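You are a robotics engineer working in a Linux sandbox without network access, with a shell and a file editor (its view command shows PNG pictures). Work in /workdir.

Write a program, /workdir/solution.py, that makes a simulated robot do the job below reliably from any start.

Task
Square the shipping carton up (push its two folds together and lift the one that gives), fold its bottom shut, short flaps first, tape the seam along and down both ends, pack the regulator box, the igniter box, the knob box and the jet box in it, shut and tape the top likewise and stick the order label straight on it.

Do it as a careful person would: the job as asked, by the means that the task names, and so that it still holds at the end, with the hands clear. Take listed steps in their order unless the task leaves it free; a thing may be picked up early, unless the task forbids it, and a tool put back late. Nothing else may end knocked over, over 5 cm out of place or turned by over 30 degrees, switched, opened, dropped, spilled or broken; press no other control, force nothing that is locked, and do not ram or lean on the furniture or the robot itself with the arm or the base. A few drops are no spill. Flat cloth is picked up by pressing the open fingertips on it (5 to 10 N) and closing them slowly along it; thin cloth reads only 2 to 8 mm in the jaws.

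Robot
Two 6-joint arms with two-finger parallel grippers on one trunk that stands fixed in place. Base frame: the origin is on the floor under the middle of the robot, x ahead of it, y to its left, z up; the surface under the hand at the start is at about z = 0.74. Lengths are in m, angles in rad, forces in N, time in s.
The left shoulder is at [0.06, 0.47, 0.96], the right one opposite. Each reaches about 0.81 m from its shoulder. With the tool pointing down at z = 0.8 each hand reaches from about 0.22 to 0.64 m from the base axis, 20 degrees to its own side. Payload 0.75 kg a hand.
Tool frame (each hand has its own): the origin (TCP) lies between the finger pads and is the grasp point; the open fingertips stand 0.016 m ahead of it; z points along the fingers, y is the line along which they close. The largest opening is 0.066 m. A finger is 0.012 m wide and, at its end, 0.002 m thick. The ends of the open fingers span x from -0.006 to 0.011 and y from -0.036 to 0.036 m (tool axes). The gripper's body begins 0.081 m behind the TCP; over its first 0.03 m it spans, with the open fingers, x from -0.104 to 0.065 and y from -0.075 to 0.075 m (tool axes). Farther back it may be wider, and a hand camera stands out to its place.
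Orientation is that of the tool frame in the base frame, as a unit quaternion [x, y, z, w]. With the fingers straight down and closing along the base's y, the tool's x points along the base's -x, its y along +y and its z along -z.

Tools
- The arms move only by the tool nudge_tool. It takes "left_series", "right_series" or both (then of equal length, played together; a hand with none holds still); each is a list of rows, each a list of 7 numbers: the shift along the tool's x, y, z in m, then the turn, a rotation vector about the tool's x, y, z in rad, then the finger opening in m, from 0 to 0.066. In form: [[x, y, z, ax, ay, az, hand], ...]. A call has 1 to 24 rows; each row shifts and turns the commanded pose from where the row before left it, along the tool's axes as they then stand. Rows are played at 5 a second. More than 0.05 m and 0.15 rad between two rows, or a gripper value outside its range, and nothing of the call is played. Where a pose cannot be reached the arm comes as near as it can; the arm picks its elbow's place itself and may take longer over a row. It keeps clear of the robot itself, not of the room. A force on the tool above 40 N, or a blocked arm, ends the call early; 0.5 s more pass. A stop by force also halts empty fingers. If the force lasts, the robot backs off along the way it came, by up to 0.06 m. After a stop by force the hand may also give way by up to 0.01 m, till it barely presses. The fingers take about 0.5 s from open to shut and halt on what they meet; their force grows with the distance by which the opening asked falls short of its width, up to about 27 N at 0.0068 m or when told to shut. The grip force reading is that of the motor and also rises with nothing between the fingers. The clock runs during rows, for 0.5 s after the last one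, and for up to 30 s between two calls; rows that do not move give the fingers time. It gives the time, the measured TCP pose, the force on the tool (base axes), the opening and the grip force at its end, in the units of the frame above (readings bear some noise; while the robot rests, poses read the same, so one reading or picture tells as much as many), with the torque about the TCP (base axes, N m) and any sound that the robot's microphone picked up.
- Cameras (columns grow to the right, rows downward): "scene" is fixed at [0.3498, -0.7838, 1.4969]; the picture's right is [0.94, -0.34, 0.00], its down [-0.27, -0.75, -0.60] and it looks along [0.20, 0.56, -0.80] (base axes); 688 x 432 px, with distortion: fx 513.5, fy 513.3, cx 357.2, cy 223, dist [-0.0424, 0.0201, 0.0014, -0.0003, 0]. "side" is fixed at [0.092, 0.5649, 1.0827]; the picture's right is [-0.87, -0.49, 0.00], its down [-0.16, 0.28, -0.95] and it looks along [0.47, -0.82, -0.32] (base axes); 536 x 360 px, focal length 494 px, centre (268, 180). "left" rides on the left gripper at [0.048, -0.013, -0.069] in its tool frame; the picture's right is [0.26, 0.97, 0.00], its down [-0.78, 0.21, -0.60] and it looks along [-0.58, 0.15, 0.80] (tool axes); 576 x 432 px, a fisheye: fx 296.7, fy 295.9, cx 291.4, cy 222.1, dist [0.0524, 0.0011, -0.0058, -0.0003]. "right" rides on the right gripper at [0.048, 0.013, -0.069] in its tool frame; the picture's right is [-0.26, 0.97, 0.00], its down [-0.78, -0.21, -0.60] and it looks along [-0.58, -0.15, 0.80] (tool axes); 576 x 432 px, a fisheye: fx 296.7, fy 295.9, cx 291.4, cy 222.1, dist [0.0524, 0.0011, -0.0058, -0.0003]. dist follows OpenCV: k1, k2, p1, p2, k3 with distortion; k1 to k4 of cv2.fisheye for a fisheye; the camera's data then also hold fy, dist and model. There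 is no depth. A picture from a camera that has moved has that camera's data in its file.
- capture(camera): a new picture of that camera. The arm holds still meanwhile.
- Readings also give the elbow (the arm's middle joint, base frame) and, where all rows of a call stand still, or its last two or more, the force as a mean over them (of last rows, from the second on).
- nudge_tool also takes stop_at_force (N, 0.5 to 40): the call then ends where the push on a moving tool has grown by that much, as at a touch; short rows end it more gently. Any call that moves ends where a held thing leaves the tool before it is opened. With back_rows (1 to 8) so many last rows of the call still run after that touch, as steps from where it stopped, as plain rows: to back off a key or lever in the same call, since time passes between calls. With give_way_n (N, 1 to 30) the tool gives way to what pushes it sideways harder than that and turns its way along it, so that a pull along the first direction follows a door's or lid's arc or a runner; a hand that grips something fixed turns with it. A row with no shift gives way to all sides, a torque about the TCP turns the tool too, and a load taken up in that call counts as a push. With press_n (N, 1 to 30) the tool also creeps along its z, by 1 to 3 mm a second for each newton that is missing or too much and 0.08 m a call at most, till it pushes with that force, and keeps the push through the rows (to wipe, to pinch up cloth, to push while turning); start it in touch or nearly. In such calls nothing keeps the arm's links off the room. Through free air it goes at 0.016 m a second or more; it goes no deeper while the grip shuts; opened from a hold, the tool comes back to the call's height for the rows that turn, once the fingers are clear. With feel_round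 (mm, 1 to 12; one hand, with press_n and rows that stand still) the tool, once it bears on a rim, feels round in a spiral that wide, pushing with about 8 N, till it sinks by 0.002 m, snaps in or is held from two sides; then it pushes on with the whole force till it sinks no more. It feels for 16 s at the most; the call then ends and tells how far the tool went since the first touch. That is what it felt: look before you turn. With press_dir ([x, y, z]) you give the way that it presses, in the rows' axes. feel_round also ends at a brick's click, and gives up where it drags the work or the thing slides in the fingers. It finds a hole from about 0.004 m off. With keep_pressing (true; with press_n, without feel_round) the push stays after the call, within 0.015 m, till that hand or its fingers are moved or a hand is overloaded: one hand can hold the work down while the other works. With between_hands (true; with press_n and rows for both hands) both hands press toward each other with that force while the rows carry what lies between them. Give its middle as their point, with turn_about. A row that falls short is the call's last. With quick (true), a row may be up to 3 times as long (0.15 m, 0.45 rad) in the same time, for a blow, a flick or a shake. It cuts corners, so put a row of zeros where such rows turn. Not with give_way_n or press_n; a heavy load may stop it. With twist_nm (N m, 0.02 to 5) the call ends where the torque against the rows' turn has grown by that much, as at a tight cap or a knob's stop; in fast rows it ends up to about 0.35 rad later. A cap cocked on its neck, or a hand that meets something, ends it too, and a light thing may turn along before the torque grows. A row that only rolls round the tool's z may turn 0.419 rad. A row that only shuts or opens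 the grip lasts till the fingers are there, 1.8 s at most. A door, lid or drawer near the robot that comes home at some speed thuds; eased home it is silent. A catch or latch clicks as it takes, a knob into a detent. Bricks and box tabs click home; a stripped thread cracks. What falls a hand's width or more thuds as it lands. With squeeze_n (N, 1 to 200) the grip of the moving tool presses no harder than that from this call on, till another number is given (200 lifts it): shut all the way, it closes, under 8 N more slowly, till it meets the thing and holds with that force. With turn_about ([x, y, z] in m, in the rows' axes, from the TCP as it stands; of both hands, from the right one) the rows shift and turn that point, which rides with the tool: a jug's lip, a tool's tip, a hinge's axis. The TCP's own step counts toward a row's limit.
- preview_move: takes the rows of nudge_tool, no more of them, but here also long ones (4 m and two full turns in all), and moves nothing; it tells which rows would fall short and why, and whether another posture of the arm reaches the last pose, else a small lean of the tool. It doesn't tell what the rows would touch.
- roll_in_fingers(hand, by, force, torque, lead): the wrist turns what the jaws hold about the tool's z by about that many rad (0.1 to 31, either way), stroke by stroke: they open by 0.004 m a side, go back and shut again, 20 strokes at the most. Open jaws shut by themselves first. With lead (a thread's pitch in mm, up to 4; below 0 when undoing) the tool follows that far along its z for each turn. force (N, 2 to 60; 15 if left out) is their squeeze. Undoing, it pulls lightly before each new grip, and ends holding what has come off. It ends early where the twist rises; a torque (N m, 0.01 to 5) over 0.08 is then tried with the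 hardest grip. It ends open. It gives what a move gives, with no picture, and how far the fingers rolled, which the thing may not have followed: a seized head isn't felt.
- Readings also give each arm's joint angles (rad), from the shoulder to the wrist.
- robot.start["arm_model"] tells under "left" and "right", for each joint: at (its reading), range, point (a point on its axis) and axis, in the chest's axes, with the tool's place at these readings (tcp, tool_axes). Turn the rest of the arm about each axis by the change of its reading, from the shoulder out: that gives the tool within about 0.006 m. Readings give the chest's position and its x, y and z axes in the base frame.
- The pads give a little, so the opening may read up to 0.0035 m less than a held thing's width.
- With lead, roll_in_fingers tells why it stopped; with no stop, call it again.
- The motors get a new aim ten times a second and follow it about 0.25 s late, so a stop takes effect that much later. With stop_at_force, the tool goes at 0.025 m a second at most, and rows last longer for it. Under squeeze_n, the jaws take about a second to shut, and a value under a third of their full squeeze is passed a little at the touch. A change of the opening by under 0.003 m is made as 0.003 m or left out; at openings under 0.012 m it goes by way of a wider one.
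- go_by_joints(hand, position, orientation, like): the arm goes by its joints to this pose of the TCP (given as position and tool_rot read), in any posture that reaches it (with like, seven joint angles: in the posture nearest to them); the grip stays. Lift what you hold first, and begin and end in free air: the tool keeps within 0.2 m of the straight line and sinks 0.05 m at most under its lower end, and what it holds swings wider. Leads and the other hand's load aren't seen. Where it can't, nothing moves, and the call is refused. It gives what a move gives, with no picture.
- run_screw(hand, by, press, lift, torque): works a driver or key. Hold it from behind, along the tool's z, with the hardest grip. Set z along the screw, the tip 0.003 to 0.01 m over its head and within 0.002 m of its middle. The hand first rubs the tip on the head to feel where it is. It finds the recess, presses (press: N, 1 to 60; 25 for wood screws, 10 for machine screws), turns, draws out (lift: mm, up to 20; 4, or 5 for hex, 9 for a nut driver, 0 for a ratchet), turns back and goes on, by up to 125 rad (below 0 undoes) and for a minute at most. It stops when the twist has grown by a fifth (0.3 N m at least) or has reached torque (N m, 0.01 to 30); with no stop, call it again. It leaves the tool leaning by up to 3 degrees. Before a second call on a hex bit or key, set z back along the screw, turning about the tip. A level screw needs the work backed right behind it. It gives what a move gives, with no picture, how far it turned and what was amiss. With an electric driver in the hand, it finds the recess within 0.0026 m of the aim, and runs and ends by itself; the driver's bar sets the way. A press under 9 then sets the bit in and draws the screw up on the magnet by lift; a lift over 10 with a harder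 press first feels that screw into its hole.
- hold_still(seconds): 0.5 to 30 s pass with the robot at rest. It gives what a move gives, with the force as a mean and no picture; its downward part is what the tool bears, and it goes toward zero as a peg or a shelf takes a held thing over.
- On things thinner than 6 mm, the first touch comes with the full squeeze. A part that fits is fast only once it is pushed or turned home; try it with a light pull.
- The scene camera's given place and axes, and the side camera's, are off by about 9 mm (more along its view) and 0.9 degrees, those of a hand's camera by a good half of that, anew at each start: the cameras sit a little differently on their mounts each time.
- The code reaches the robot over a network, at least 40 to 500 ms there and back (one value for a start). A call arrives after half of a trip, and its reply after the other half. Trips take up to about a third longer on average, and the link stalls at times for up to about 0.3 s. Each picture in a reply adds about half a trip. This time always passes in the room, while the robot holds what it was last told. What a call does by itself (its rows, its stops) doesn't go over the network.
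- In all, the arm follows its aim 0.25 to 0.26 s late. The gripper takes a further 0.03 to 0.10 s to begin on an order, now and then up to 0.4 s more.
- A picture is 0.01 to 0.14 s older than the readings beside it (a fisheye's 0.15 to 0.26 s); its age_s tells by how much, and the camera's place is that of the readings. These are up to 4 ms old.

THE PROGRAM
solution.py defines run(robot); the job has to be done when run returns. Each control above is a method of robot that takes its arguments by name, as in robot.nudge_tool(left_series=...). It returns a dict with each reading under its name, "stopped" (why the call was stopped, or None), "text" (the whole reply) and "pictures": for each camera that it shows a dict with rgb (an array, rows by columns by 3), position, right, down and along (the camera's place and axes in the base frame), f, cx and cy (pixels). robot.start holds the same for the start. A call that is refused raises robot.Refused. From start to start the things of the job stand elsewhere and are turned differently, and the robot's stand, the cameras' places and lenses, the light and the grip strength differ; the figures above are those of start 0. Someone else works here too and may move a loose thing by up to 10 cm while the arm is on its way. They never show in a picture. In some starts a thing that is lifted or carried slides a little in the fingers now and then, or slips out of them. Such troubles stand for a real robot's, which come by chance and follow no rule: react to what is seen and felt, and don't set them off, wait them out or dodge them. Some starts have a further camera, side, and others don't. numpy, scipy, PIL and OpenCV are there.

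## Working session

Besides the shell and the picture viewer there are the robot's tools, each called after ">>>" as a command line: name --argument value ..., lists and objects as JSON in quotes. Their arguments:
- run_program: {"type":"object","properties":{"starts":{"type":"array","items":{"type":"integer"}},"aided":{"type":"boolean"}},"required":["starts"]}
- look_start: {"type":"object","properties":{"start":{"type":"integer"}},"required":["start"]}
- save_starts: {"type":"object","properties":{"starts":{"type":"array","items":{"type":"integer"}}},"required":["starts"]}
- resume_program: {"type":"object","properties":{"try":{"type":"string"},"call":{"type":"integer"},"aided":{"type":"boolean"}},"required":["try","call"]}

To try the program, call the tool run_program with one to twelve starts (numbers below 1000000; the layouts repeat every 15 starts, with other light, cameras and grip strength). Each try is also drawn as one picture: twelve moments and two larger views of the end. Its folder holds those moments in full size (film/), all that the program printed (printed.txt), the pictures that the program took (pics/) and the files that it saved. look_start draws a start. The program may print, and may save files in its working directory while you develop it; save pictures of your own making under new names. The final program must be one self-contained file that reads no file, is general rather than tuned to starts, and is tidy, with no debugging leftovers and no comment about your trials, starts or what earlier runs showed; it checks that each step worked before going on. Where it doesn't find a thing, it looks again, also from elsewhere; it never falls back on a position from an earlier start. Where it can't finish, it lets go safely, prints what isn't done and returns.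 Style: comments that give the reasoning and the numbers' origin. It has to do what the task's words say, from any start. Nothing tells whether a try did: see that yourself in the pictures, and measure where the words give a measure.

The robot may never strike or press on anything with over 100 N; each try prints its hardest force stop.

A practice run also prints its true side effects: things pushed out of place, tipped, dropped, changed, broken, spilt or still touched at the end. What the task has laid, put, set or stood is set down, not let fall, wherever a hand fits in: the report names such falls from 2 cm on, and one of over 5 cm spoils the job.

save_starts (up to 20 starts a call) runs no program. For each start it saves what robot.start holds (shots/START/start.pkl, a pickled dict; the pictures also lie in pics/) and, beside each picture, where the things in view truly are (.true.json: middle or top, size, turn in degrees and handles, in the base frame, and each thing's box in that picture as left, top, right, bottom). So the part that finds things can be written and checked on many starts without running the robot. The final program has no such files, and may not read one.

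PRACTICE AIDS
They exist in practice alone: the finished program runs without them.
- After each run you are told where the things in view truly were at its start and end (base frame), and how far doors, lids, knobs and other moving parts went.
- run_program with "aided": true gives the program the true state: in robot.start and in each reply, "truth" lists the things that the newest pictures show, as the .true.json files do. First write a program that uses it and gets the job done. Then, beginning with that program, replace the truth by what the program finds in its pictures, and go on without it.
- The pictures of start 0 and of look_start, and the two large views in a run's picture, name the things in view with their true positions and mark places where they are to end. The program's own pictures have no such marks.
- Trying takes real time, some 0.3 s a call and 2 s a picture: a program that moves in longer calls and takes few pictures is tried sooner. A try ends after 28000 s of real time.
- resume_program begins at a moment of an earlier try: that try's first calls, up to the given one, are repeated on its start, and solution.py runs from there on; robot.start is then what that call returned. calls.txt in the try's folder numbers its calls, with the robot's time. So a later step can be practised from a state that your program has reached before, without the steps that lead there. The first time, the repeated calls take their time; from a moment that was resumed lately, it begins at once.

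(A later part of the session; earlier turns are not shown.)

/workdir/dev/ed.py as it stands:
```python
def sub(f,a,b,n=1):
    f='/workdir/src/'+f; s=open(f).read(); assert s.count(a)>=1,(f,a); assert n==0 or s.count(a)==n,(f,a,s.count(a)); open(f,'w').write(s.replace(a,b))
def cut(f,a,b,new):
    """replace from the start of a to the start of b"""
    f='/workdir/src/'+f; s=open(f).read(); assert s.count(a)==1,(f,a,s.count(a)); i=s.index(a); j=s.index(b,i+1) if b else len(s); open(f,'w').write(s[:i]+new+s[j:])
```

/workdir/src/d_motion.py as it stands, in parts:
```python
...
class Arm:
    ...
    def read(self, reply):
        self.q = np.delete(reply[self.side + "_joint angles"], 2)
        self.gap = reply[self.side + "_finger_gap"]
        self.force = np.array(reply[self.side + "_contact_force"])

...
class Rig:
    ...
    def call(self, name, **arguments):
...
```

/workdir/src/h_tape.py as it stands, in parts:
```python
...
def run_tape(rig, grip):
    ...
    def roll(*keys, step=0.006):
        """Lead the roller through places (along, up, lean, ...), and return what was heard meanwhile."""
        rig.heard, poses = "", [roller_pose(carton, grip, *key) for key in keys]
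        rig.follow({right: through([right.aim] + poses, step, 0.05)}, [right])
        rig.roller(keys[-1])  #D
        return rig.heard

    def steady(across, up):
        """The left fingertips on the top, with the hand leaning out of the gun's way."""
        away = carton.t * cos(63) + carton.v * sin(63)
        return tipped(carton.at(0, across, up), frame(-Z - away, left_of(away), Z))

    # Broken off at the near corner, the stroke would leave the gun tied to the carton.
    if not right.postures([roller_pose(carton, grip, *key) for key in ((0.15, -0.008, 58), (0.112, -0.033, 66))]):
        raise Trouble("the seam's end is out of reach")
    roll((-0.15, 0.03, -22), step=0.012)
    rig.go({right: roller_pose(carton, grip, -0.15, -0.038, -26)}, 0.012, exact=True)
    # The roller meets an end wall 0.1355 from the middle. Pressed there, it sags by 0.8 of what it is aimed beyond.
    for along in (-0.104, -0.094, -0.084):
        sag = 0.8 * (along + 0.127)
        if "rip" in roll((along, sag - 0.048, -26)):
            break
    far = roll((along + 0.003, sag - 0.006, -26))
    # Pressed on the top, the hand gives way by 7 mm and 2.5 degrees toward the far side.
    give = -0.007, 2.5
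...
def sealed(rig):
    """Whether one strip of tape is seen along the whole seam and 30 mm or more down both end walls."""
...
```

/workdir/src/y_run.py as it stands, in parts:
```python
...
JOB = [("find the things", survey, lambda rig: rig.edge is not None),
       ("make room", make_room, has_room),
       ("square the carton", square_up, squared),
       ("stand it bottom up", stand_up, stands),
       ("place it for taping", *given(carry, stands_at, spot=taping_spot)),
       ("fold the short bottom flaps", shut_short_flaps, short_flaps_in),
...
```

>>> run_program --starts '[1058,1059,1060,1061,1062,1063,1064,1065,1066,1067]'

```text
start 1058: the program ran to its end; ended at 1399 s after 612 calls; force stops 0; side effects: none; picture: runs/142_start1058/film.png
truly, at the start (base frame, m): shipping carton middle [0.439, -0.166, 0.742], turned -84.0 degrees; regulator box middle [0.401, 0.112, 0.759], turned -75.0 degrees; shipping carton inside top [0.395, -0.171, 0.828], turned -84.0 degrees; igniter box middle [0.501, 0.209, 0.755], turned 177.0 degrees; knob box middle [0.501, 0.091, 0.759], turned -97.0 degrees; jet box middle [0.434, 0.291, 0.753], turned -87.0 degrees; order label middle [0.668, 0.168, 0.815], turned -108.0 degrees; shipping carton left bottom flap middle [0.346, -0.14, 0.749], turned to 0.0 degrees (shut 90.0, open 0.0); shipping carton front bottom flap middle [0.346, -0.176, 0.742], turned to 0.0 degrees (shut 90.0, open 0.0); shipping carton left wall middle [0.436, -0.132, 0.749], turned to 2.0 degrees (shut 90.0, open 0.0); shipping carton left top flap middle [0.525, -0.123, 0.749], turned to 0.0 degrees (shut 90.0, open 0.0); shipping carton back bottom flap middle [0.363, -0.345, 0.752], turned to 0.0 degrees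 (shut 90.0, open 0.0); shipping carton front top flap middle [0.532, -0.157, 0.742], turned to 0.0 degrees (shut 90.0, open 0.0); shipping carton back wall middle [0.456, -0.336, 0.752], turned to 178.0 degrees (shut 90.0, open 0.0); shipping carton right bottom flap middle [0.37, -0.379, 0.745], turned to -0.0 degrees (shut 90.0, open 0.0); shipping carton right wall middle [0.459, -0.371, 0.745], turned to 2.0 degrees (shut 90.0, open 0.0)
truly, at the end (base frame, m): shipping carton middle [0.434, -0.012, 0.792], turned -39.0 degrees; regulator box middle [0.432, -0.122, 0.766], turned 50.0 degrees; shipping carton inside top [0.379, -0.08, 0.748], turned -39.0 degrees; igniter box middle [0.435, -0.122, 0.8], turned -129.0 degrees; knob box middle [0.372, -0.075, 0.764], turned -39.0 degrees; jet box middle [0.376, -0.078, 0.796], turned 139.0 degrees; order label middle [0.407, -0.045, 0.845], turned -130.0 degrees; rack post middle [0.539, 0.493, 0.806], turned -90.0 degrees; brass thumb nut middle [0.354, 0.493, 0.761], turned -90.0 degrees; brass thumb nut middle [0.41, 0.493, 0.761], turned -90.0 degrees; rack post middle [0.539, 0.443, 0.806], turned -90.0 degrees; brass thumb nut middle [0.466, 0.493, 0.761], turned -90.0 degrees
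truly, parts that move: shipping carton left bottom flap turns from 90 (shut) to 0 (open) degrees: 0 at the start, 0 to 159.2 on the way, 89.7 at the end; shipping carton front bottom flap turns from 90 (shut) to 0 (open) degrees: 0 at the start, -2.5 to 90.3 on the way, 90 at the end; shipping carton left wall turns from 90 (shut) to 0 (open) degrees: 2 at the start, 2 to 135 on the way, 88.3 at the end; shipping carton left top flap turns from 90 (shut) to 0 (open) degrees: 0 at the start, 0 to 172 on the way, 90 at the end; shipping carton back bottom flap turns from 90 (shut) to 0 (open) degrees: 0 at the start, -1.5 to 90.3 on the way, 90 at the end; shipping carton front top flap turns from 90 (shut) to 0 (open) degrees: 0 at the start, -53.1 to 90.3 on the way, 90.3 at the end; shipping carton back wall turns from 90 (shut) to 0 (open) degrees: 178 at the start, 45 to 178 on the way, 91.7 at the end; shipping carton right bottom flap turns from 90 (shut) to 0 (open) degrees: -0 at the start, -0 to 154.1 on the way, 89.7 at the end

start 1059: the program ran to its end; ended at 1654 s after 742 calls; force stops 0; side effects: none; picture: runs/142_start1059/film.png
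truly, at the start (base frame, m): shipping carton middle [0.454, -0.134, 0.742], turned -90.0 degrees; regulator box middle [0.346, 0.039, 0.759], turned -180.0 degrees; shipping carton inside top [0.409, -0.134, 0.828], turned -90.0 degrees; igniter box middle [0.525, 0.033, 0.755], turned -83.0 degrees; knob box middle [0.381, 0.23, 0.759], turned 145.0 degrees; jet box middle [0.473, 0.181, 0.753], turned -9.0 degrees; order label middle [0.574, 0.142, 0.815], turned -90.0 degrees; shipping carton left bottom flap middle [0.364, -0.098, 0.749], turned to 0.0 degrees (shut 90.0, open 0.0); shipping carton front bottom flap middle [0.36, -0.134, 0.742], turned to 0.0 degrees (shut 90.0, open 0.0); shipping carton left wall middle [0.454, -0.098, 0.749], turned to 2.0 degrees (shut 90.0, open 0.0); shipping carton back bottom flap middle [0.36, -0.303, 0.752], turned to 0.0 degrees (shut 90.0, open 0.0); shipping carton left top flap middle [0.544, -0.098, 0.749], turned to 0.0 degrees (shut 90.0, open 0.0); shipping carton back wall middle [0.454, -0.303, 0.752], turned to 178.0 degrees (shut 90.0, open 0.0); shipping carton front top flap middle [0.548, -0.134, 0.742], turned to 0.0 degrees (shut 90.0, open 0.0); shipping carton right bottom flap middle [0.364, -0.339, 0.745], turned to -0.0 degrees (shut 90.0, open 0.0); shipping carton right wall middle [0.454, -0.339, 0.745], turned to 2.0 degrees (shut 90.0, open 0.0)
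truly, at the end (base frame, m): shipping carton middle [0.458, -0.001, 0.792], turned -40.0 degrees; regulator box middle [0.449, -0.106, 0.766], turned 50.0 degrees; shipping carton inside top [0.403, -0.068, 0.748], turned -40.0 degrees; igniter box middle [0.456, -0.105, 0.8], turned -129.0 degrees; knob box middle [0.393, -0.061, 0.764], turned 140.0 degrees; jet box middle [0.398, -0.061, 0.796], turned -40.0 degrees; order label middle [0.431, -0.031, 0.845], turned -130.0 degrees; rack post middle [0.489, 0.493, 0.806], turned -90.0 degrees; rack post middle [0.489, 0.443, 0.806], turned -90.0 degrees; brass thumb nut middle [0.304, 0.493, 0.761], turned -90.0 degrees
truly, parts that move: shipping carton left bottom flap turns from 90 (shut) to 0 (open) degrees: 0 at the start, 0 to 158.5 on the way, 89.7 at the end; shipping carton front bottom flap turns from 90 (shut) to 0 (open) degrees: 0 at the start, -2.3 to 90.3 on the way, 90 at the end; shipping carton left wall turns from 90 (shut) to 0 (open) degrees: 2 at the start, 2 to 135 on the way, 88.1 at the end; shipping carton back bottom flap turns from 90 (shut) to 0 (open) degrees: 0 at the start, -1.5 to 90.3 on the way, 90 at the end; shipping carton left top flap turns from 90 (shut) to 0 (open) degrees: 0 at the start, 0 to 160.2 on the way, 90 at the end; shipping carton back wall turns from 90 (shut) to 0 (open) degrees: 178 at the start, 45 to 178 on the way, 91.9 at the end; shipping carton front top flap turns from 90 (shut) to 0 (open) degrees: 0 at the start, -52.7 to 90.3 on the way, 90.3 at the end; shipping carton right bottom flap turns from 90 (shut) to 0 (open) degrees: -0 at the start, -0 to 159.6 on the way, 89.7 at the end
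Mishap in 'make room': the regulator box was not gripped
again: make room
again: shut and tape the top

start 1060: the program ran to its end; ended at 1511 s after 677 calls; force stops 0; side effects: none; picture: runs/142_start1060/film.png
truly, at the start (base frame, m): shipping carton middle [0.448, -0.143, 0.742], turned -92.0 degrees; regulator box middle [0.369, 0.103, 0.759], turned -36.0 degrees; shipping carton inside top [0.403, -0.141, 0.828], turned -92.0 degrees; igniter box middle [0.41, 0.286, 0.755], turned -32.0 degrees; knob box middle [0.475, 0.046, 0.759], turned 136.0 degrees; jet box middle [0.562, 0.074, 0.753], turned 86.0 degrees; order label middle [0.537, 0.233, 0.815], turned -107.0 degrees; label feeder middle [0.562, 0.226, 0.777], turned -107.0 degrees; shipping carton left bottom flap middle [0.359, -0.105, 0.749], turned to 0.0 degrees (shut 90.0, open 0.0); shipping carton front bottom flap middle [0.354, -0.14, 0.742], turned to 0.0 degrees (shut 90.0, open 0.0); rack post middle [0.489, 0.443, 0.806], turned -90.0 degrees; shipping carton left wall middle [0.449, -0.108, 0.749], turned to 2.0 degrees (shut 90.0, open 0.0); shipping carton back bottom flap middle [0.348, -0.309, 0.752], turned to 0.0 degrees (shut 90.0, open 0.0); rack post middle [0.489, 0.493, 0.806], turned -90.0 degrees; shipping carton back wall middle [0.442, -0.313, 0.752], turned to 178.0 degrees (shut 90.0, open 0.0); parts board middle [0.399, 0.469, 0.753], turned -90.0 degrees
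truly, at the end (base frame, m): shipping carton middle [0.465, 0.005, 0.792], turned -43.0 degrees; regulator box middle [0.453, -0.105, 0.766], turned 46.0 degrees; shipping carton inside top [0.405, -0.059, 0.748], turned -43.0 degrees; igniter box middle [0.454, -0.106, 0.8], turned 46.0 degrees; knob box middle [0.396, -0.05, 0.764], turned 136.0 degrees; jet box middle [0.401, -0.058, 0.796], turned -43.0 degrees; order label middle [0.434, -0.03, 0.845], turned -134.0 degrees; rack post middle [0.489, 0.493, 0.806], turned -90.0 degrees; rack post middle [0.489, 0.443, 0.806], turned -90.0 degrees; brass thumb nut middle [0.36, 0.493, 0.761], turned -90.0 degrees; brass thumb nut middle [0.416, 0.493, 0.761], turned -90.0 degrees; brass thumb nut middle [0.304, 0.493, 0.761], turned -90.0 degrees; red tape gun middle [0.481, -0.508, 0.769], turned 1.0 degrees
truly, parts that move: shipping carton left bottom flap turns from 90 (shut) to 0 (open) degrees: 0 at the start, 0 to 157.3 on the way, 89.7 at the end; shipping carton front bottom flap turns from 90 (shut) to 0 (open) degrees: 0 at the start, -2.6 to 90.3 on the way, 90 at the end; shipping carton left wall turns from 90 (shut) to 0 (open) degrees: 2 at the start, 2 to 135 on the way, 88.3 at the end; shipping carton back bottom flap turns from 90 (shut) to 0 (open) degrees: 0 at the start, -1.1 to 90.3 on the way, 90 at the end; shipping carton back wall turns from 90 (shut) to 0 (open) degrees: 178 at the start, 45 to 178 on the way, 91.7 at the end; shipping carton right bottom flap turns from 90 (shut) to 0 (open) degrees: -0 at the start, -0 to 156.4 on the way, 89.7 at the end; shipping carton left top flap turns from 90 (shut) to 0 (open) degrees: 0 at the start, 0 to 154 on the way, 90 at the end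; shipping carton right wall turns from 90 (shut) to 0 (open) degrees: 2 at the start, 2 to 135 on the way, 88.3 at the end
Mishap in 'make room': the jet box is not where it was
again: make room

start 1061: the program ran to its end; ended at 1690 s after 685 calls; force stops 1, the hardest at 40 N; side effects: none; picture: runs/142_start1061/film.png
truly, at the start (base frame, m): shipping carton middle [0.419, -0.263, 0.742], turned -84.0 degrees; regulator box middle [0.398, -0.045, 0.759], turned 137.0 degrees; shipping carton inside top [0.374, -0.267, 0.828], turned -84.0 degrees; igniter box middle [0.47, 0.119, 0.755], turned -91.0 degrees; knob box middle [0.497, -0.049, 0.759], turned 96.0 degrees; jet box middle [0.335, 0.115, 0.753], turned -176.0 degrees; order label middle [0.574, 0.042, 0.815], turned -90.0 degrees; shipping carton left bottom flap middle [0.326, -0.237, 0.749], turned to 0.0 degrees (shut 90.0, open 0.0); shipping carton left wall middle [0.415, -0.228, 0.749], turned to 2.0 degrees (shut 90.0, open 0.0); shipping carton front bottom flap middle [0.325, -0.272, 0.742], turned to 0.0 degrees (shut 90.0, open 0.0); shipping carton left top flap middle [0.505, -0.219, 0.749], turned to 0.0 degrees (shut 90.0, open 0.0); shipping carton back wall middle [0.436, -0.432, 0.752], turned to 178.0 degrees (shut 90.0, open 0.0); shipping carton back bottom flap middle [0.342, -0.441, 0.752], turned to 0.0 degrees (shut 90.0, open 0.0); shipping carton front top flap middle [0.512, -0.254, 0.742], turned to 0.0 degrees (shut 90.0, open 0.0); label feeder middle [0.6, 0.041, 0.777], turned -90.0 degrees; shipping carton right bottom flap middle [0.35, -0.476, 0.745], turned to -0.0 degrees (shut 90.0, open 0.0)
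truly, at the end (base frame, m): shipping carton middle [0.46, 0.0, 0.792], turned -41.0 degrees; regulator box middle [0.454, -0.107, 0.766], turned -130.0 degrees; igniter box middle [0.458, -0.11, 0.8], turned -131.0 degrees; knob box middle [0.394, -0.056, 0.765], turned 49.0 degrees; jet box middle [0.4, -0.063, 0.796], turned -41.0 degrees; order label middle [0.429, -0.032, 0.845], turned -132.0 degrees; rack post middle [0.489, 0.393, 0.806], turned -90.0 degrees; rack post middle [0.489, 0.343, 0.806], turned -90.0 degrees; short burner tube middle [0.39, 0.524, 0.749], turned -90.0 degrees; short burner tube middle [0.39, 0.464, 0.749], turned -89.0 degrees
truly, parts that move: shipping carton left bottom flap turns from 90 (shut) to 0 (open) degrees: 0 at the start, 0 to 160.1 on the way, 89.7 at the end; shipping carton left wall turns from 90 (shut) to 0 (open) degrees: 2 at the start, 2 to 135 on the way, 87.8 at the end; shipping carton front bottom flap turns from 90 (shut) to 0 (open) degrees: 0 at the start, -2.6 to 90.3 on the way, 90 at the end; shipping carton left top flap turns from 90 (shut) to 0 (open) degrees: 0 at the start, 0 to 160.5 on the way, 93 at the end; shipping carton back wall turns from 90 (shut) to 0 (open) degrees: 178 at the start, 45 to 178 on the way, 92.2 at the end; shipping carton back bottom flap turns from 90 (shut) to 0 (open) degrees: 0 at the start, -1.4 to 90.3 on the way, 90 at the end; shipping carton front top flap turns from 90 (shut) to 0 (open) degrees: 0 at the start, -56.1 to 90.3 on the way, 90.3 at the end; shipping carton right bottom flap turns from 90 (shut) to 0 (open) degrees: -0 at the start, -0 to 159.4 on the way, 89.7 at the end
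Mishap in 'make room': the igniter box was not gripped
again: make room

start 1062: the program ran to its end; ended at 1730 s after 735 calls; force stops 0; side effects: none; picture: runs/142_start1062/film.png
truly, at the start (base frame, m): shipping carton middle [0.383, -0.103, 0.742], turned -81.0 degrees; regulator box middle [0.384, 0.077, 0.759], turned -101.0 degrees; shipping carton inside top [0.339, -0.11, 0.828], turned -81.0 degrees; igniter box middle [0.414, 0.276, 0.755], turned -82.0 degrees; knob box middle [0.55, 0.029, 0.759], turned 5.0 degrees; jet box middle [0.409, 0.191, 0.753], turned -116.0 degrees; order label middle [0.572, 0.134, 0.815], turned -88.0 degrees; shipping carton left bottom flap middle [0.289, -0.082, 0.749], turned to 0.0 degrees (shut 90.0, open 0.0); shipping carton front bottom flap middle [0.29, -0.118, 0.742], turned to 0.0 degrees (shut 90.0, open 0.0); shipping carton left wall middle [0.377, -0.068, 0.749], turned to 2.0 degrees (shut 90.0, open 0.0); shipping carton back bottom flap middle [0.318, -0.285, 0.752], turned to 0.0 degrees (shut 90.0, open 0.0); shipping carton back wall middle [0.41, -0.27, 0.752], turned to 178.0 degrees (shut 90.0, open 0.0); shipping carton left top flap middle [0.466, -0.054, 0.749], turned to 0.0 degrees (shut 90.0, open 0.0); shipping carton front top flap middle [0.476, -0.088, 0.742], turned to 0.0 degrees (shut 90.0, open 0.0); shipping carton right bottom flap middle [0.327, -0.319, 0.745], turned to -0.0 degrees (shut 90.0, open 0.0); shipping carton right wall middle [0.416, -0.305, 0.745], turned to 2.0 degrees (shut 90.0, open 0.0)
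truly, at the end (base frame, m): shipping carton middle [0.445, -0.009, 0.792], turned -37.0 degrees; regulator box middle [0.446, -0.119, 0.766], turned 53.0 degrees; shipping carton inside top [0.392, -0.078, 0.748], turned -37.0 degrees; igniter box middle [0.441, -0.117, 0.8], turned -127.0 degrees; knob box middle [0.382, -0.07, 0.764], turned -39.0 degrees; jet box middle [0.388, -0.075, 0.796], turned 142.0 degrees; order label middle [0.419, -0.045, 0.845], turned -129.0 degrees; rack post middle [0.489, 0.493, 0.806], turned -90.0 degrees; rack post middle [0.489, 0.443, 0.806], turned -90.0 degrees; brass thumb nut middle [0.416, 0.493, 0.761], turned -90.0 degrees; short burner tube middle [0.39, 0.564, 0.749], turned -89.0 degrees; parts board middle [0.399, 0.469, 0.753], turned -90.0 degrees
truly, parts that move: shipping carton left bottom flap turns from 90 (shut) to 0 (open) degrees: 0 at the start, 0 to 150.8 on the way, 89.7 at the end; shipping carton front bottom flap turns from 90 (shut) to 0 (open) degrees: 0 at the start, -2.3 to 90.3 on the way, 90 at the end; shipping carton left wall turns from 90 (shut) to 0 (open) degrees: 2 at the start, 2 to 135 on the way, 88.3 at the end; shipping carton back bottom flap turns from 90 (shut) to 0 (open) degrees: 0 at the start, -1.5 to 90.3 on the way, 90 at the end; shipping carton back wall turns from 90 (shut) to 0 (open) degrees: 178 at the start, 45 to 178 on the way, 91.7 at the end; shipping carton left top flap turns from 90 (shut) to 0 (open) degrees: 0 at the start, 0 to 159.3 on the way, 90 at the end; shipping carton front top flap turns from 90 (shut) to 0 (open) degrees: 0 at the start, -53.7 to 90.3 on the way, 90.3 at the end; shipping carton right bottom flap turns from 90 (shut) to 0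 (open) degrees: -0 at the start, -0 to 158.5 on the way, 89.7 at the end
Mishap in 'shut and tape the bottom': the tape has not taken
again: shut and tape the bottom

start 1063: the program ran to its end; ended at 1638 s after 655 calls; force stops 0; side effects: none; picture: runs/142_start1063/film.png
truly, at the start (base frame, m): shipping carton middle [0.497, -0.247, 0.742], turned -107.0 degrees; regulator box middle [0.402, -0.04, 0.759], turned -92.0 degrees; shipping carton inside top [0.454, -0.234, 0.828], turned -107.0 degrees; igniter box middle [0.379, 0.078, 0.755], turned 89.0 degrees; knob box middle [0.462, 0.196, 0.759], turned 114.0 degrees; jet box middle [0.562, 0.179, 0.753], turned 103.0 degrees; order label middle [0.575, 0.039, 0.815], turned -98.0 degrees; label feeder middle [0.6, 0.036, 0.777], turned -98.0 degrees; shipping carton left bottom flap middle [0.421, -0.188, 0.749], turned to 0.0 degrees (shut 90.0, open 0.0); shipping carton front bottom flap middle [0.407, -0.22, 0.742], turned to 0.0 degrees (shut 90.0, open 0.0); rack post middle [0.489, 0.343, 0.806], turned -90.0 degrees; shipping carton left wall middle [0.507, -0.213, 0.749], turned to 2.0 degrees (shut 90.0, open 0.0); shipping carton back bottom flap middle [0.359, -0.383, 0.752], turned to 0.0 degrees (shut 90.0, open 0.0); parts board middle [0.399, 0.369, 0.753], turned -90.0 degrees; brass thumb nut middle [0.36, 0.393, 0.761], turned -90.0 degrees; rack post middle [0.489, 0.393, 0.806], turned -90.0 degrees
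truly, at the end (base frame, m): shipping carton middle [0.472, -0.008, 0.792], turned -46.0 degrees; regulator box middle [0.456, -0.114, 0.766], turned -135.0 degrees; igniter box middle [0.457, -0.118, 0.8], turned 44.0 degrees; knob box middle [0.404, -0.064, 0.764], turned -135.0 degrees; jet box middle [0.405, -0.067, 0.796], turned 135.0 degrees; order label middle [0.439, -0.036, 0.845], turned -138.0 degrees; rack post middle [0.489, 0.393, 0.806], turned -90.0 degrees; rack post middle [0.489, 0.343, 0.806], turned -90.0 degrees; short burner tube middle [0.39, 0.524, 0.749], turned -90.0 degrees; short burner tube middle [0.39, 0.464, 0.749], turned -89.0 degrees
truly, parts that move: shipping carton left bottom flap turns from 90 (shut) to 0 (open) degrees: 0 at the start, 0 to 161.9 on the way, 89.7 at the end; shipping carton front bottom flap turns from 90 (shut) to 0 (open) degrees: 0 at the start, -2.3 to 90.4 on the way, 90 at the end; shipping carton left wall turns from 90 (shut) to 0 (open) degrees: 2 at the start, 2 to 135 on the way, 87.8 at the end; shipping carton back bottom flap turns from 90 (shut) to 0 (open) degrees: 0 at the start, -1.5 to 90.4 on the way, 90 at the end; shipping carton right bottom flap turns from 90 (shut) to 0 (open) degrees: -0 at the start, -0 to 161.4 on the way, 89.7 at the end; shipping carton back wall turns from 90 (shut) to 0 (open) degrees: 178 at the start, 45 to 178 on the way, 92.2 at the end; shipping carton left top flap turns from 90 (shut) to 0 (open) degrees: 0 at the start, 0 to 158 on the way, 90 at the end; shipping carton right wall turns from 90 (shut) to 0 (open) degrees: 2 at the start, 2 to 135 on the way, 87.8 at the end
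Mishap in 'pack the knob box': the knob box was not gripped
again: pack the knob box

start 1064: the program ran to its end; ended at 1426 s after 667 calls; force stops 0; side effects: none; picture: runs/142_start1064/film.png
truly, at the start (base frame, m): shipping carton middle [0.428, -0.145, 0.742], turned -71.0 degrees; regulator box middle [0.356, 0.224, 0.759], turned 67.0 degrees; shipping carton inside top [0.386, -0.159, 0.828], turned -71.0 degrees; igniter box middle [0.318, 0.096, 0.755], turned 166.0 degrees; knob box middle [0.45, 0.053, 0.759], turned -161.0 degrees; jet box middle [0.475, 0.161, 0.753], turned -37.0 degrees; order label middle [0.576, 0.143, 0.815], turned -98.0 degrees; shipping carton left bottom flap middle [0.331, -0.14, 0.749], turned to 0.0 degrees (shut 90.0, open 0.0); shipping carton front bottom flap middle [0.339, -0.175, 0.742], turned to 0.0 degrees (shut 90.0, open 0.0); shipping carton left wall middle [0.417, -0.112, 0.749], turned to 2.0 degrees (shut 90.0, open 0.0); shipping carton left top flap middle [0.502, -0.083, 0.749], turned to 0.0 degrees (shut 90.0, open 0.0); label feeder middle [0.602, 0.139, 0.777], turned -98.0 degrees; shipping carton back bottom flap middle [0.394, -0.336, 0.752], turned to 0.0 degrees (shut 90.0, open 0.0); shipping carton front top flap middle [0.517, -0.115, 0.742], turned to 0.0 degrees (shut 90.0, open 0.0); shipping carton back wall middle [0.483, -0.306, 0.752], turned to 178.0 degrees (shut 90.0, open 0.0); shipping carton right bottom flap middle [0.409, -0.368, 0.745], turned to -0.0 degrees (shut 90.0, open 0.0)
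truly, at the end (base frame, m): shipping carton middle [0.45, -0.006, 0.792], turned -41.0 degrees; regulator box middle [0.438, -0.111, 0.766], turned 48.0 degrees; shipping carton inside top [0.393, -0.071, 0.748], turned -41.0 degrees; igniter box middle [0.445, -0.117, 0.8], turned -132.0 degrees; knob box middle [0.382, -0.065, 0.764], turned 48.0 degrees; jet box middle [0.387, -0.067, 0.796], turned -42.0 degrees; order label middle [0.423, -0.039, 0.845], turned -131.0 degrees; rack post middle [0.489, 0.493, 0.806], turned -90.0 degrees; rack post middle [0.489, 0.443, 0.806], turned -90.0 degrees; brass thumb nut middle [0.36, 0.493, 0.761], turned -90.0 degrees; brass thumb nut middle [0.416, 0.493, 0.761], turned -90.0 degrees; brass thumb nut middle [0.304, 0.493, 0.761], turned -90.0 degrees; parts board middle [0.399, 0.469, 0.753], turned -90.0 degrees; short burner tube middle [0.39, 0.564, 0.749], turned -89.0 degrees
truly, parts that move: shipping carton left bottom flap turns from 90 (shut) to 0 (open) degrees: 0 at the start, 0 to 161.9 on the way, 89.7 at the end; shipping carton front bottom flap turns from 90 (shut) to 0 (open) degrees: 0 at the start, -2.5 to 90.3 on the way, 90 at the end; shipping carton left wall turns from 90 (shut) to 0 (open) degrees: 2 at the start, 2 to 135 on the way, 87.9 at the end; shipping carton left top flap turns from 90 (shut) to 0 (open) degrees: 0 at the start, 0 to 164.2 on the way, 90.8 at the end; shipping carton back bottom flap turns from 90 (shut) to 0 (open) degrees: 0 at the start, -0.3 to 90.3 on the way, 90 at the end; shipping carton front top flap turns from 90 (shut) to 0 (open) degrees: 0 at the start, -52.8 to 90.3 on the way, 90.3 at the end; shipping carton back wall turns from 90 (shut) to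 0 (open) degrees: 178 at the start, 45 to 178 on the way, 92.1 at the end; shipping carton right bottom flap turns from 90 (shut) to 0 (open) degrees: -0 at the start, -0 to 159.7 on the way, 89.7 at the end
Mishap in 'make room': the jet box was not gripped
again: make room

start 1065: the program ran to its end; ended at 1588 s after 723 calls; force stops 0; side effects: none; picture: runs/142_start1065/film.png
truly, at the start (base frame, m): shipping carton middle [0.57, -0.259, 0.742], turned -93.0 degrees; regulator box middle [0.443, 0.027, 0.759], turned 161.0 degrees; shipping carton inside top [0.526, -0.256, 0.828], turned -93.0 degrees; igniter box middle [0.352, 0.095, 0.755], turned -6.0 degrees; knob box middle [0.566, -0.071, 0.759], turned -98.0 degrees; jet box middle [0.452, 0.194, 0.753], turned 140.0 degrees; order label middle [0.542, 0.068, 0.815], turned -92.0 degrees; shipping carton front bottom flap middle [0.476, -0.254, 0.742], turned to 0.0 degrees (shut 90.0, open 0.0); shipping carton left bottom flap middle [0.482, -0.219, 0.749], turned to 0.0 degrees (shut 90.0, open 0.0); shipping carton back bottom flap middle [0.467, -0.423, 0.752], turned to 0.0 degrees (shut 90.0, open 0.0); shipping carton right bottom flap middle [0.469, -0.459, 0.745], turned to -0.0 degrees (shut 90.0, open 0.0); label feeder middle [0.568, 0.068, 0.777], turned -92.0 degrees; shipping carton left wall middle [0.572, -0.224, 0.749], turned to 2.0 degrees (shut 90.0, open 0.0); shipping carton back wall middle [0.561, -0.428, 0.752], turned to 178.0 degrees (shut 90.0, open 0.0); shipping carton right wall middle [0.559, -0.464, 0.745], turned to 2.0 degrees (shut 90.0, open 0.0); shipping carton left top flap middle [0.662, -0.229, 0.749], turned to 0.0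 degrees (shut 90.0, open 0.0)
truly, at the end (base frame, m): shipping carton middle [0.454, -0.001, 0.792], turned -39.0 degrees; regulator box middle [0.452, -0.106, 0.766], turned -129.0 degrees; shipping carton inside top [0.399, -0.068, 0.748], turned -39.0 degrees; igniter box middle [0.45, -0.106, 0.8], turned 50.0 degrees; knob box middle [0.39, -0.061, 0.764], turned -131.0 degrees; jet box middle [0.397, -0.067, 0.796], turned 140.0 degrees; order label middle [0.429, -0.031, 0.845], turned -129.0 degrees; rack post middle [0.539, 0.393, 0.806], turned -90.0 degrees; brass thumb nut middle [0.354, 0.393, 0.761], turned -90.0 degrees
truly, parts that move: shipping carton front bottom flap turns from 90 (shut) to 0 (open) degrees: 0 at the start, -2.2 to 90.3 on the way, 90 at the end; shipping carton left bottom flap turns from 90 (shut) to 0 (open) degrees: 0 at the start, 0 to 154.1 on the way, 89.7 at the end; shipping carton back bottom flap turns from 90 (shut) to 0 (open) degrees: 0 at the start, -1.7 to 90.3 on the way, 90 at the end; shipping carton right bottom flap turns from 90 (shut) to 0 (open) degrees: -0 at the start, -0 to 156.1 on the way, 89.7 at the end; shipping carton left wall turns from 90 (shut) to 0 (open) degrees: 2 at the start, 2 to 135 on the way, 88.2 at the end; shipping carton back wall turns from 90 (shut) to 0 (open) degrees: 178 at the start, 45 to 178 on the way, 91.8 at the end; shipping carton right wall turns from 90 (shut) to 0 (open) degrees: 2 at the start, 2 to 135 on the way, 88.2 at the end; shipping carton left top flap turns from 90 (shut) to 0 (open) degrees: 0 at the start, 0 to 155.9 on the way, 90 at the end
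Mishap in 'make room': the knob box was not gripped
again: make room

start 1066: the program ran to its end; ended at 1434 s after 667 calls; force stops 0; side effects: none; picture: runs/142_start1066/film.png
truly, at the start (base frame, m): shipping carton middle [0.404, -0.049, 0.742], turned -91.0 degrees; regulator box middle [0.357, 0.283, 0.759], turned -21.0 degrees; shipping carton inside top [0.36, -0.048, 0.828], turned -91.0 degrees; igniter box middle [0.485, 0.325, 0.755], turned 178.0 degrees; knob box middle [0.428, 0.171, 0.759], turned 69.0 degrees; jet box middle [0.328, 0.143, 0.753], turned 31.0 degrees; order label middle [0.567, 0.304, 0.815], turned -99.0 degrees; label feeder middle [0.592, 0.3, 0.777], turned -99.0 degrees; rack post middle [0.489, 0.543, 0.806], turned -90.0 degrees; shipping carton left bottom flap middle [0.315, -0.011, 0.749], turned to 0.0 degrees (shut 90.0, open 0.0); shipping carton front bottom flap middle [0.311, -0.046, 0.742], turned to 0.0 degrees (shut 90.0, open 0.0); rack post middle [0.489, 0.593, 0.806], turned -90.0 degrees; shipping carton left wall middle [0.405, -0.013, 0.749], turned to 2.0 degrees (shut 90.0, open 0.0); parts board middle [0.399, 0.569, 0.753], turned -90.0 degrees; brass thumb nut middle [0.416, 0.593, 0.761], turned -90.0 degrees; shipping carton back bottom flap middle [0.307, -0.216, 0.752], turned to 0.0 degrees (shut 90.0, open 0.0)
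truly, at the end (base frame, m): shipping carton middle [0.466, -0.001, 0.792], turned -44.0 degrees; regulator box middle [0.456, -0.109, 0.766], turned 46.0 degrees; shipping carton inside top [0.406, -0.064, 0.748], turned -44.0 degrees; igniter box middle [0.457, -0.105, 0.8], turned -135.0 degrees; knob box middle [0.403, -0.057, 0.762], turned -132.0 degrees; jet box middle [0.4, -0.056, 0.794], turned 138.0 degrees; order label middle [0.438, -0.031, 0.845], turned -134.0 degrees; rack post middle [0.489, 0.543, 0.806], turned -90.0 degrees; rack post middle [0.489, 0.593, 0.806], turned -90.0 degrees; brass thumb nut middle [0.36, 0.593, 0.761], turned -90.0 degrees; brass thumb nut middle [0.416, 0.593, 0.761], turned -90.0 degrees; brass thumb nut middle [0.304, 0.593, 0.761], turned -90.0 degrees
truly, parts that move: shipping carton left bottom flap turns from 90 (shut) to 0 (open) degrees: 0 at the start, 0 to 153.8 on the way, 89.7 at the end; shipping carton front bottom flap turns from 90 (shut) to 0 (open) degrees: 0 at the start, -2.4 to 90.3 on the way, 90 at the end; shipping carton left wall turns from 90 (shut) to 0 (open) degrees: 2 at the start, 2 to 135 on the way, 87.8 at the end; shipping carton back bottom flap turns from 90 (shut) to 0 (open) degrees: 0 at the start, -1.5 to 90.3 on the way, 90 at the end; shipping carton left top flap turns from 90 (shut) to 0 (open) degrees: 0 at the start, 0 to 160.6 on the way, 90 at the end; shipping carton back wall turns from 90 (shut) to 0 (open) degrees: 178 at the start, 45 to 178 on the way, 92.2 at the end; shipping carton front top flap turns from 90 (shut) to 0 (open) degrees: 0 at the start, -53 to 90.3 on the way, 90.3 at the end; shipping carton right bottom flap turns from 90 (shut) to 0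 (open) degrees: -0 at the start, -0 to 159.9 on the way, 89.7 at the end

start 1067: the program ran to its end; ended at 1550 s after 634 calls; force stops 0; side effects: none; picture: runs/142_start1067/film.png
truly, at the start (base frame, m): shipping carton middle [0.454, -0.184, 0.742], turned -90.0 degrees; regulator box middle [0.328, 0.07, 0.759], turned 77.0 degrees; shipping carton inside top [0.409, -0.184, 0.828], turned -90.0 degrees; igniter box middle [0.388, 0.163, 0.755], turned 3.0 degrees; knob box middle [0.499, -0.021, 0.759], turned -141.0 degrees; jet box middle [0.477, 0.196, 0.753], turned -156.0 degrees; order label middle [0.574, 0.092, 0.815], turned -90.0 degrees; shipping carton left bottom flap middle [0.364, -0.148, 0.749], turned to 0.0 degrees (shut 90.0, open 0.0); shipping carton front bottom flap middle [0.36, -0.184, 0.742], turned to 0.0 degrees (shut 90.0, open 0.0); shipping carton left wall middle [0.454, -0.148, 0.749], turned to 2.0 degrees (shut 90.0, open 0.0); shipping carton back bottom flap middle [0.36, -0.353, 0.752], turned to 0.0 degrees (shut 90.0, open 0.0); shipping carton left top flap middle [0.544, -0.148, 0.749], turned to 0.0 degrees (shut 90.0, open 0.0); shipping carton back wall middle [0.454, -0.353, 0.752], turned to 178.0 degrees (shut 90.0, open 0.0); shipping carton front top flap middle [0.548, -0.184, 0.742], turned to 0.0 degrees (shut 90.0, open 0.0); shipping carton right bottom flap middle [0.364, -0.389, 0.745], turned to -0.0 degrees (shut 90.0, open 0.0); shipping carton right wall middle [0.454, -0.389, 0.745], turned to 2.0 degrees (shut 90.0, open 0.0)
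truly, at the end (base frame, m): shipping carton middle [0.461, -0.009, 0.792], turned -43.0 degrees; regulator box middle [0.456, -0.117, 0.766], turned -132.0 degrees; shipping carton inside top [0.402, -0.072, 0.748], turned -43.0 degrees; igniter box middle [0.455, -0.119, 0.8], turned -133.0 degrees; knob box middle [0.399, -0.065, 0.764], turned -135.0 degrees; jet box middle [0.404, -0.075, 0.796], turned -43.0 degrees; order label middle [0.428, -0.039, 0.845], turned -133.0 degrees; rack post middle [0.489, 0.443, 0.806], turned -90.0 degrees; rack post middle [0.489, 0.393, 0.806], turned -90.0 degrees; brass thumb nut middle [0.36, 0.443, 0.761], turned -90.0 degrees; brass thumb nut middle [0.416, 0.443, 0.761], turned -90.0 degrees; short burner tube middle [0.39, 0.514, 0.749], turned -89.0 degrees
truly, parts that move: shipping carton left bottom flap turns from 90 (shut) to 0 (open) degrees: 0 at the start, 0 to 156.4 on the way, 89.7 at the end; shipping carton front bottom flap turns from 90 (shut) to 0 (open) degrees: 0 at the start, -2.4 to 90.4 on the way, 90 at the end; shipping carton left wall turns from 90 (shut) to 0 (open) degrees: 2 at the start, 2 to 135 on the way, 87.9 at the end; shipping carton back bottom flap turns from 90 (shut) to 0 (open) degrees: 0 at the start, -2.9 to 90.4 on the way, 90 at the end; shipping carton left top flap turns from 90 (shut) to 0 (open) degrees: 0 at the start, 0 to 152.7 on the way, 90 at the end; shipping carton back wall turns from 90 (shut) to 0 (open) degrees: 178 at the start, 45 to 178 on the way, 92.1 at the end; shipping carton front top flap turns from 90 (shut) to 0 (open) degrees: 0 at the start, -53.1 to 90.3 on the way, 90.3 at the end; shipping carton right bottom flap turns from 90 (shut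) to 0 (open) degrees: -0 at the start, -0 to 164.1 on the way, 89.7 at the end
```

```bash
cd /workdir; dev/sum 142 | cut -c1-170
```

```text
== runs/142_start1058
[6 from 5@184] stroke rip, rip | rip, rip, rip rip, rip rip, rip, rip | rip rip | | 0.106 0.0221
[6 from 5@184] taped [1 1 1] True
[16 from 15@473] stroke rip | rip rip, rip rip, rip rip, rip, rip | rip rip | snap, rip | 0.106 0.0223
[16 from 15@473] taped [1 1 1] True
[17 from 16@566] askew 0.5905154295006696
== runs/142_start1059
[1 from 0@47] MISHAP the regulator box was not gripped
[1 from 0@47] AGAIN make room
[6 from 5@234] stroke rip | rip rip, rip, rip rip, rip, rip rip, rip, rip | rip rip | | 0.1 0.0223
[6 from 5@234] taped [1 1 1] True
[16 from 15@526] stroke rip, rip | rip rip, rip, rip rip rip, rip, rip, rip | snap, rip rip | snap, rip | 0.106 0.0223
[16 from 15@526] taped [0.96 0.62 1] False
[16 from 15@526] AGAIN shut and tape the top
[16 from 15@526] stroke rip | rip rip, rip rip, rip, rip rip, rip, rip, rip | rip rip | snap, rip | 0.106 0.0221
[16 from 15@526] taped [1 1 1] True
[17 from 16@696] askew 0.39008239044827064
== runs/142_start1060
[1 from 0@47] MISHAP the jet box is not where it was
[1 from 0@47] AGAIN make room
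[6 from 5@237] stroke rip | rip rip, rip, rip rip, rip rip, rip, rip, rip | rip rip | | 0.106 0.022
[6 from 5@237] taped [1 1 1] True
[16 from 15@531] stroke rip | rip rip, rip rip, rip rip, rip, rip | rip rip | snap, rip | 0.106 0.0224
[16 from 15@531] taped [1 1 1] True
[17 from 16@628] askew 0.5984499065404236
== runs/142_start1061
[1 from 0@47] MISHAP the igniter box was not gripped
[1 from 0@47] AGAIN make room
[6 from 5@252] stroke rip | rip rip, rip, rip rip, rip rip, rip, rip rip | rip rip | | 0.106 0.0222
[6 from 5@252] taped [1 1 1] True
[16 from 15@547] stroke rip | rip rip, rip, rip rip, rip rip, rip | rip rip | snap, rip | 0.106 0.0221
[16 from 15@547] taped [1 1 1] True
[17 from 16@640] askew 1.1267955245484131
== runs/142_start1062
[6 from 5@209] MISHAP the tape has not taken
[6 from 5@209] taped [0.38 0 1] False
[6 from 5@209] AGAIN shut and tape the bottom
[6 from 5@209] stroke rip, rip | rip, rip, rip rip, rip rip, rip, rip | rip | rip | 0.106 0.022
[6 from 5@209] taped [1 1 1] True
[16 from 15@590] stroke rip | rip rip, rip rip, rip rip, rip, rip | rip rip | snap, rip | 0.106 0.022
[16 from 15@590] taped [1 1 1] True
[17 from 16@686] askew 1.686256103825741
== runs/142_start1063
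[6 from 5@194] stroke rip | rip rip, rip, rip rip, rip rip, rip | rip rip | rip | 0.106 0.0221
[6 from 5@194] taped [1 1 1] True
[12 from 11@379] MISHAP the knob box was not gripped
[12 from 11@379] AGAIN pack the knob box
[16 from 15@515] stroke rip | rip rip, rip, rip rip, rip rip, rip | rip | rip, snap, rip | 0.106 0.0223
[16 from 15@515] taped [1 1 1] True
[17 from 16@611] askew 1.435780293678306
== runs/142_start1064
[1 from 0@47] MISHAP the jet box was not gripped
[1 from 0@47] AGAIN make room
[6 from 5@242] stroke rip, rip | rip rip, rip, rip rip, rip rip, rip, rip, rip | rip | rip | 0.106 0.0218
[6 from 5@242] taped [1 1 1] True
[16 from 15@529] stroke rip | rip rip, rip, rip rip, rip rip, rip rip | rip | rip, snap, rip | 0.106 0.0218
[16 from 15@529] taped [1 1 1] True
[17 from 16@620] askew 0.3495623052263568
== runs/142_start1065
[1 from 0@47] MISHAP the knob box was not gripped
[1 from 0@47] AGAIN make room
[6 from 5@289] stroke rip | rip rip, rip, rip rip, rip rip, rip, rip | rip rip | | 0.106 0.0218
[6 from 5@289] taped [1 1 1] True
[16 from 15@579] stroke rip | rip rip, rip, rip rip, rip rip, rip, rip | rip rip | snap, rip | 0.106 0.0218
[16 from 15@579] taped [1 1 1] True
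[17 from 16@676] askew 0.03804699907078657
== runs/142_start1066
[6 from 5@205] stroke rip | rip, rip, rip rip, rip rip, rip, rip, rip | rip rip | rip | 0.106 0.0222
[6 from 5@205] taped [1 1 1] True
[16 from 15@524] stroke rip | rip, rip, rip rip, rip rip, rip, rip | rip rip | rip, snap, rip | 0.106 0.0224
[16 from 15@524] taped [1 1 1] True
[17 from 16@619] askew 0.10663310707187179
== runs/142_start1067
[6 from 5@209] stroke rip | rip rip, rip, rip rip, rip rip, rip, rip | rip rip rip | rip | 0.106 0.022
[6 from 5@209] taped [1 1 1] True
[16 from 15@500] stroke rip | rip rip, rip, rip rip, rip, rip rip, rip, rip | rip | rip, snap, rip | 0.106 0.022
[16 from 15@500] taped [1 1 1] True
[17 from 16@588] askew 0.4277150932985876
```

```bash
cd /workdir; dev/cfg "('142_start1059 142_start1058',15)" 16
```

```text
(no output)
```

>>> resume_program --try "142_start1059" --call 526 --aided true

```text
start 1059: the program ran to its end; ended at 1366 s after 98 calls; force stops 0; side effects: none; picture: runs/143_start1059/film.png
truly, at the start (base frame, m): shipping carton middle [0.454, -0.134, 0.742], turned -90.0 degrees; regulator box middle [0.346, 0.039, 0.759], turned -180.0 degrees; shipping carton inside top [0.409, -0.134, 0.828], turned -90.0 degrees; igniter box middle [0.525, 0.033, 0.755], turned -83.0 degrees; knob box middle [0.381, 0.23, 0.759], turned 145.0 degrees; jet box middle [0.473, 0.181, 0.753], turned -9.0 degrees; order label middle [0.574, 0.142, 0.815], turned -90.0 degrees; shipping carton left bottom flap middle [0.364, -0.098, 0.749], turned to 0.0 degrees (shut 90.0, open 0.0); shipping carton front bottom flap middle [0.36, -0.134, 0.742], turned to 0.0 degrees (shut 90.0, open 0.0); shipping carton left wall middle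 [0.454, -0.098, 0.749], turned to 2.0 degrees (shut 90.0, open 0.0); shipping carton back bottom flap middle [0.36, -0.303, 0.752], turned to 0.0 degrees (shut 90.0, open 0.0); shipping carton left top flap middle [0.544, -0.098, 0.749], turned to 0.0 degrees (shut 90.0, open 0.0); shipping carton back wall middle [0.454, -0.303, 0.752], turned to 178.0 degrees (shut 90.0, open 0.0); shipping carton front top flap middle [0.548, -0.134, 0.742], turned to 0.0 degrees (shut 90.0, open 0.0); shipping carton right bottom flap middle [0.364, -0.339, 0.745], turned to -0.0 degrees (shut 90.0, open 0.0); shipping carton right wall middle [0.454, -0.339, 0.745], turned to 2.0 degrees (shut 90.0, open 0.0)
truly, at the end (base frame, m): shipping carton middle [0.441, -0.012, 0.792], turned -37.0 degrees; regulator box middle [0.438, -0.117, 0.766], turned 54.0 degrees; shipping carton inside top [0.39, -0.082, 0.748], turned -37.0 degrees; igniter box middle [0.445, -0.115, 0.8], turned -125.0 degrees; knob box middle [0.38, -0.074, 0.764], turned 144.0 degrees; jet box middle [0.384, -0.074, 0.796], turned -36.0 degrees; order label middle [0.574, 0.142, 0.815], turned -90.0 degrees; rack post middle [0.489, 0.493, 0.806], turned -90.0 degrees; rack post middle [0.489, 0.443, 0.806], turned -90.0 degrees; brass thumb nut middle [0.304, 0.493, 0.761], turned -90.0 degrees
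truly, parts that move: shipping carton left bottom flap turns from 90 (shut) to 0 (open) degrees: 0 at the start, 0 to 158.5 on the way, 89.7 at the end; shipping carton front bottom flap turns from 90 (shut) to 0 (open) degrees: 0 at the start, -2.3 to 90.3 on the way, 90 at the end; shipping carton left wall turns from 90 (shut) to 0 (open) degrees: 2 at the start, 2 to 135 on the way, 87.9 at the end; shipping carton back bottom flap turns from 90 (shut) to 0 (open) degrees: 0 at the start, -1.5 to 90.3 on the way, 90 at the end; shipping carton left top flap turns from 90 (shut) to 0 (open) degrees: 0 at the start, 0 to 160.2 on the way, 90 at the end; shipping carton back wall turns from 90 (shut) to 0 (open) degrees: 178 at the start, 45 to 178 on the way, 92.1 at the end; shipping carton front top flap turns from 90 (shut) to 0 (open) degrees: 0 at the start, -52.7 to 90.3 on the way, 90.3 at the end; shipping carton right bottom flap turns from 90 (shut) to 0 (open) degrees: -0 at the start, -0 to 159.6 on the way, 89.7 at the end
```

```bash
cd /workdir; dev/lg " R \[|MISH|taped|NO CH|shot| r .*miss" 150 | sed 's/cyaw [^g]*g/g/' | awk '/R \[-150/{f=1} f' | head -60
```

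```text
(no output)
```

```bash
cd /workdir; dev/lg " R \[|MISH|taped|NO CH|shot| r .*miss|stroke|heard" 150 | sed 's/cyaw [^g]*g/g/' | awk '/shot.*left/{f=1} f' | cut -c1-110 | head -70
```

```text
shot 91 left [1.12 0.72 1.3 -0.53 0.6 0.85]
1225 r [0.544 -0.193 1.066] miss [0 -1 0] [0 0 0] F [-8 -3 -7] g 21.8
shot 92 left [1.12 0.72 1.3 -0.53 0.6 0.85]
1228 r [0.593 -0.232 1.038] miss [-1 0 0] [0 0 0] F [-11 -2 -6] g 21.8
1231 r [0.603 -0.238 0.964] miss [1 1 3] [0 -1 0] F [3 0 -2] g 21.8
1232 r [0.601 -0.239 0.96] miss [-1 0 -2] [0 1 0] F [-10 -2 -6] g 21.8
1234 r [0.571 -0.22 0.97] miss [6 -8 0] [-1 -2 0] F [14 -1 -4] g 23.1
 heard: rip
1236 r [0.565 -0.216 0.977] miss [7 -10 -1] [-1 -2 0] F [14 -1 -5] g 23.9
 heard: rip, rip
1239 r [0.559 -0.212 1.024] miss [4 -8 4] [-1 -2 0] F [2 -2 -7] g 24.4
 heard: rip
1246 r [0.529 -0.18 1.029] miss [3 0 6] [2 0 -2] F [7 0 8] g 23.1
 heard: rip, rip
1250 r [0.455 -0.127 1.042] miss [1 0 14] [1 -1 -1] F [6 3 4] g 23.1
 heard: rip, rip
1263 r [0.384 -0.073 1.046] miss [2 -1 17] [1 -2 -1] F [6 5 6] g 22.1
 heard: rip, rip, rip
1268 r [0.284 0.006 1.041] miss [5 1 13] [0 -3 1] F [0 -7 6] g 22.3
 heard: rip
1277 r [0.161 0.095 0.958] miss [3 1 -9] [0 -1 -1] F [2 -11 -3] g 21.8
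 heard: rip
1281 r [0.173 0.085 0.944] miss [-2 4 -6] [1 -1 0] F [-3 6 -3] g 24.1
1283 r [0.174 0.082 0.946] miss [-6 5 -8] [1 0 0] F [-6 14 -7] g 24.6
 heard: rip
1284 r [0.177 0.08 0.937] miss [-7 5 -5] [2 0 1] F [-7 6 -1] g 25.4
 heard: snap, rip
1286 r [0.177 0.08 0.917] miss [-7 6 -4] [2 0 1] F [-7 6 -2] g 25.4
1293 r [0.258 0.02 0.991] miss [-7 6 1] [0 -1 0] F [-3 10 -3] g 23.5
 heard: snap
1297 r [0.207 0.058 0.985] miss [2 0 -6] [-1 -1 -1] F [-1 -9 -5] g 22.5
stroke rip, rip | rip rip, rip rip, rip rip, rip, rip rip | rip rip | snap, rip | 0.106 0.0225
1299 r [0.173 0.02 1.094] miss [-3 2 -8] [-1 -1 0] F [0 0 -8] g 22.3
1312 r [0.48 -0.533 1.083] miss [0 -3 -11] [2 1 0] F [-6 5 -7] g 21.8
1324 r [0.486 -0.528 0.92] miss [6 2 -5] [1 0 0] F [-3 1 4] g 21.8
1330 r [0.428 -0.58 0.762] miss [-2 6 -3] [1 1 1] F [2 1 0] g 21.8
1334 r [0.399 -0.588 0.884] miss [-3 3 -2] [1 0 0] F [0 1 -3] g 50.0
shot 93 left [0.84 0.14 1.61 0.28 1.12 -0.32]
1347 r [0.325 -0.27 1.009] miss [0 -2 -3] [-1 0 0] F [0 -1 -4] g 65.9
shot 94 right [0.36 -0.16 1.99 0.54 1.23 -0.61]
shot 95 left [1.41 0.31 1.72 -0.69 0.93 0.81]
1356 r [0.497 -0.242 0.941] miss [1 1 0] [0 0 0] F [-11 -3 -2] g 65.9
shot 96 right [0.2 0.76 1.02 0.78 1.75 -0.46]
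taped [1 1 1] True
1366 r [0.359 -0.506 1.196] miss [-4 -1 -1] [1 -1 0] F [4 0 5] g 65.9
```

```bash
cd /workdir; python3 - <<'E'
exec(open('/workdir/dev/ed.py').read())
sub('h_tape.py','''    roll((-0.15, 0.03, -22), step=0.012)
''','''    if rig.truth: rig.call("capture", camera="scene")  #D
    roll((-0.15, 0.03, -22), step=0.012)
''')
E
cat > /tmp/rep.py <<'E'
ATTEMPTS = 2  #D
JOB[16] = (JOB[16][0], seal, lambda rig: sealed(rig) and False)  #D
E
dev/cfg "('142_start1059 142_start1058 142_start1066',15)" 16 /tmp/rep.py
```

```text
(no output)
```

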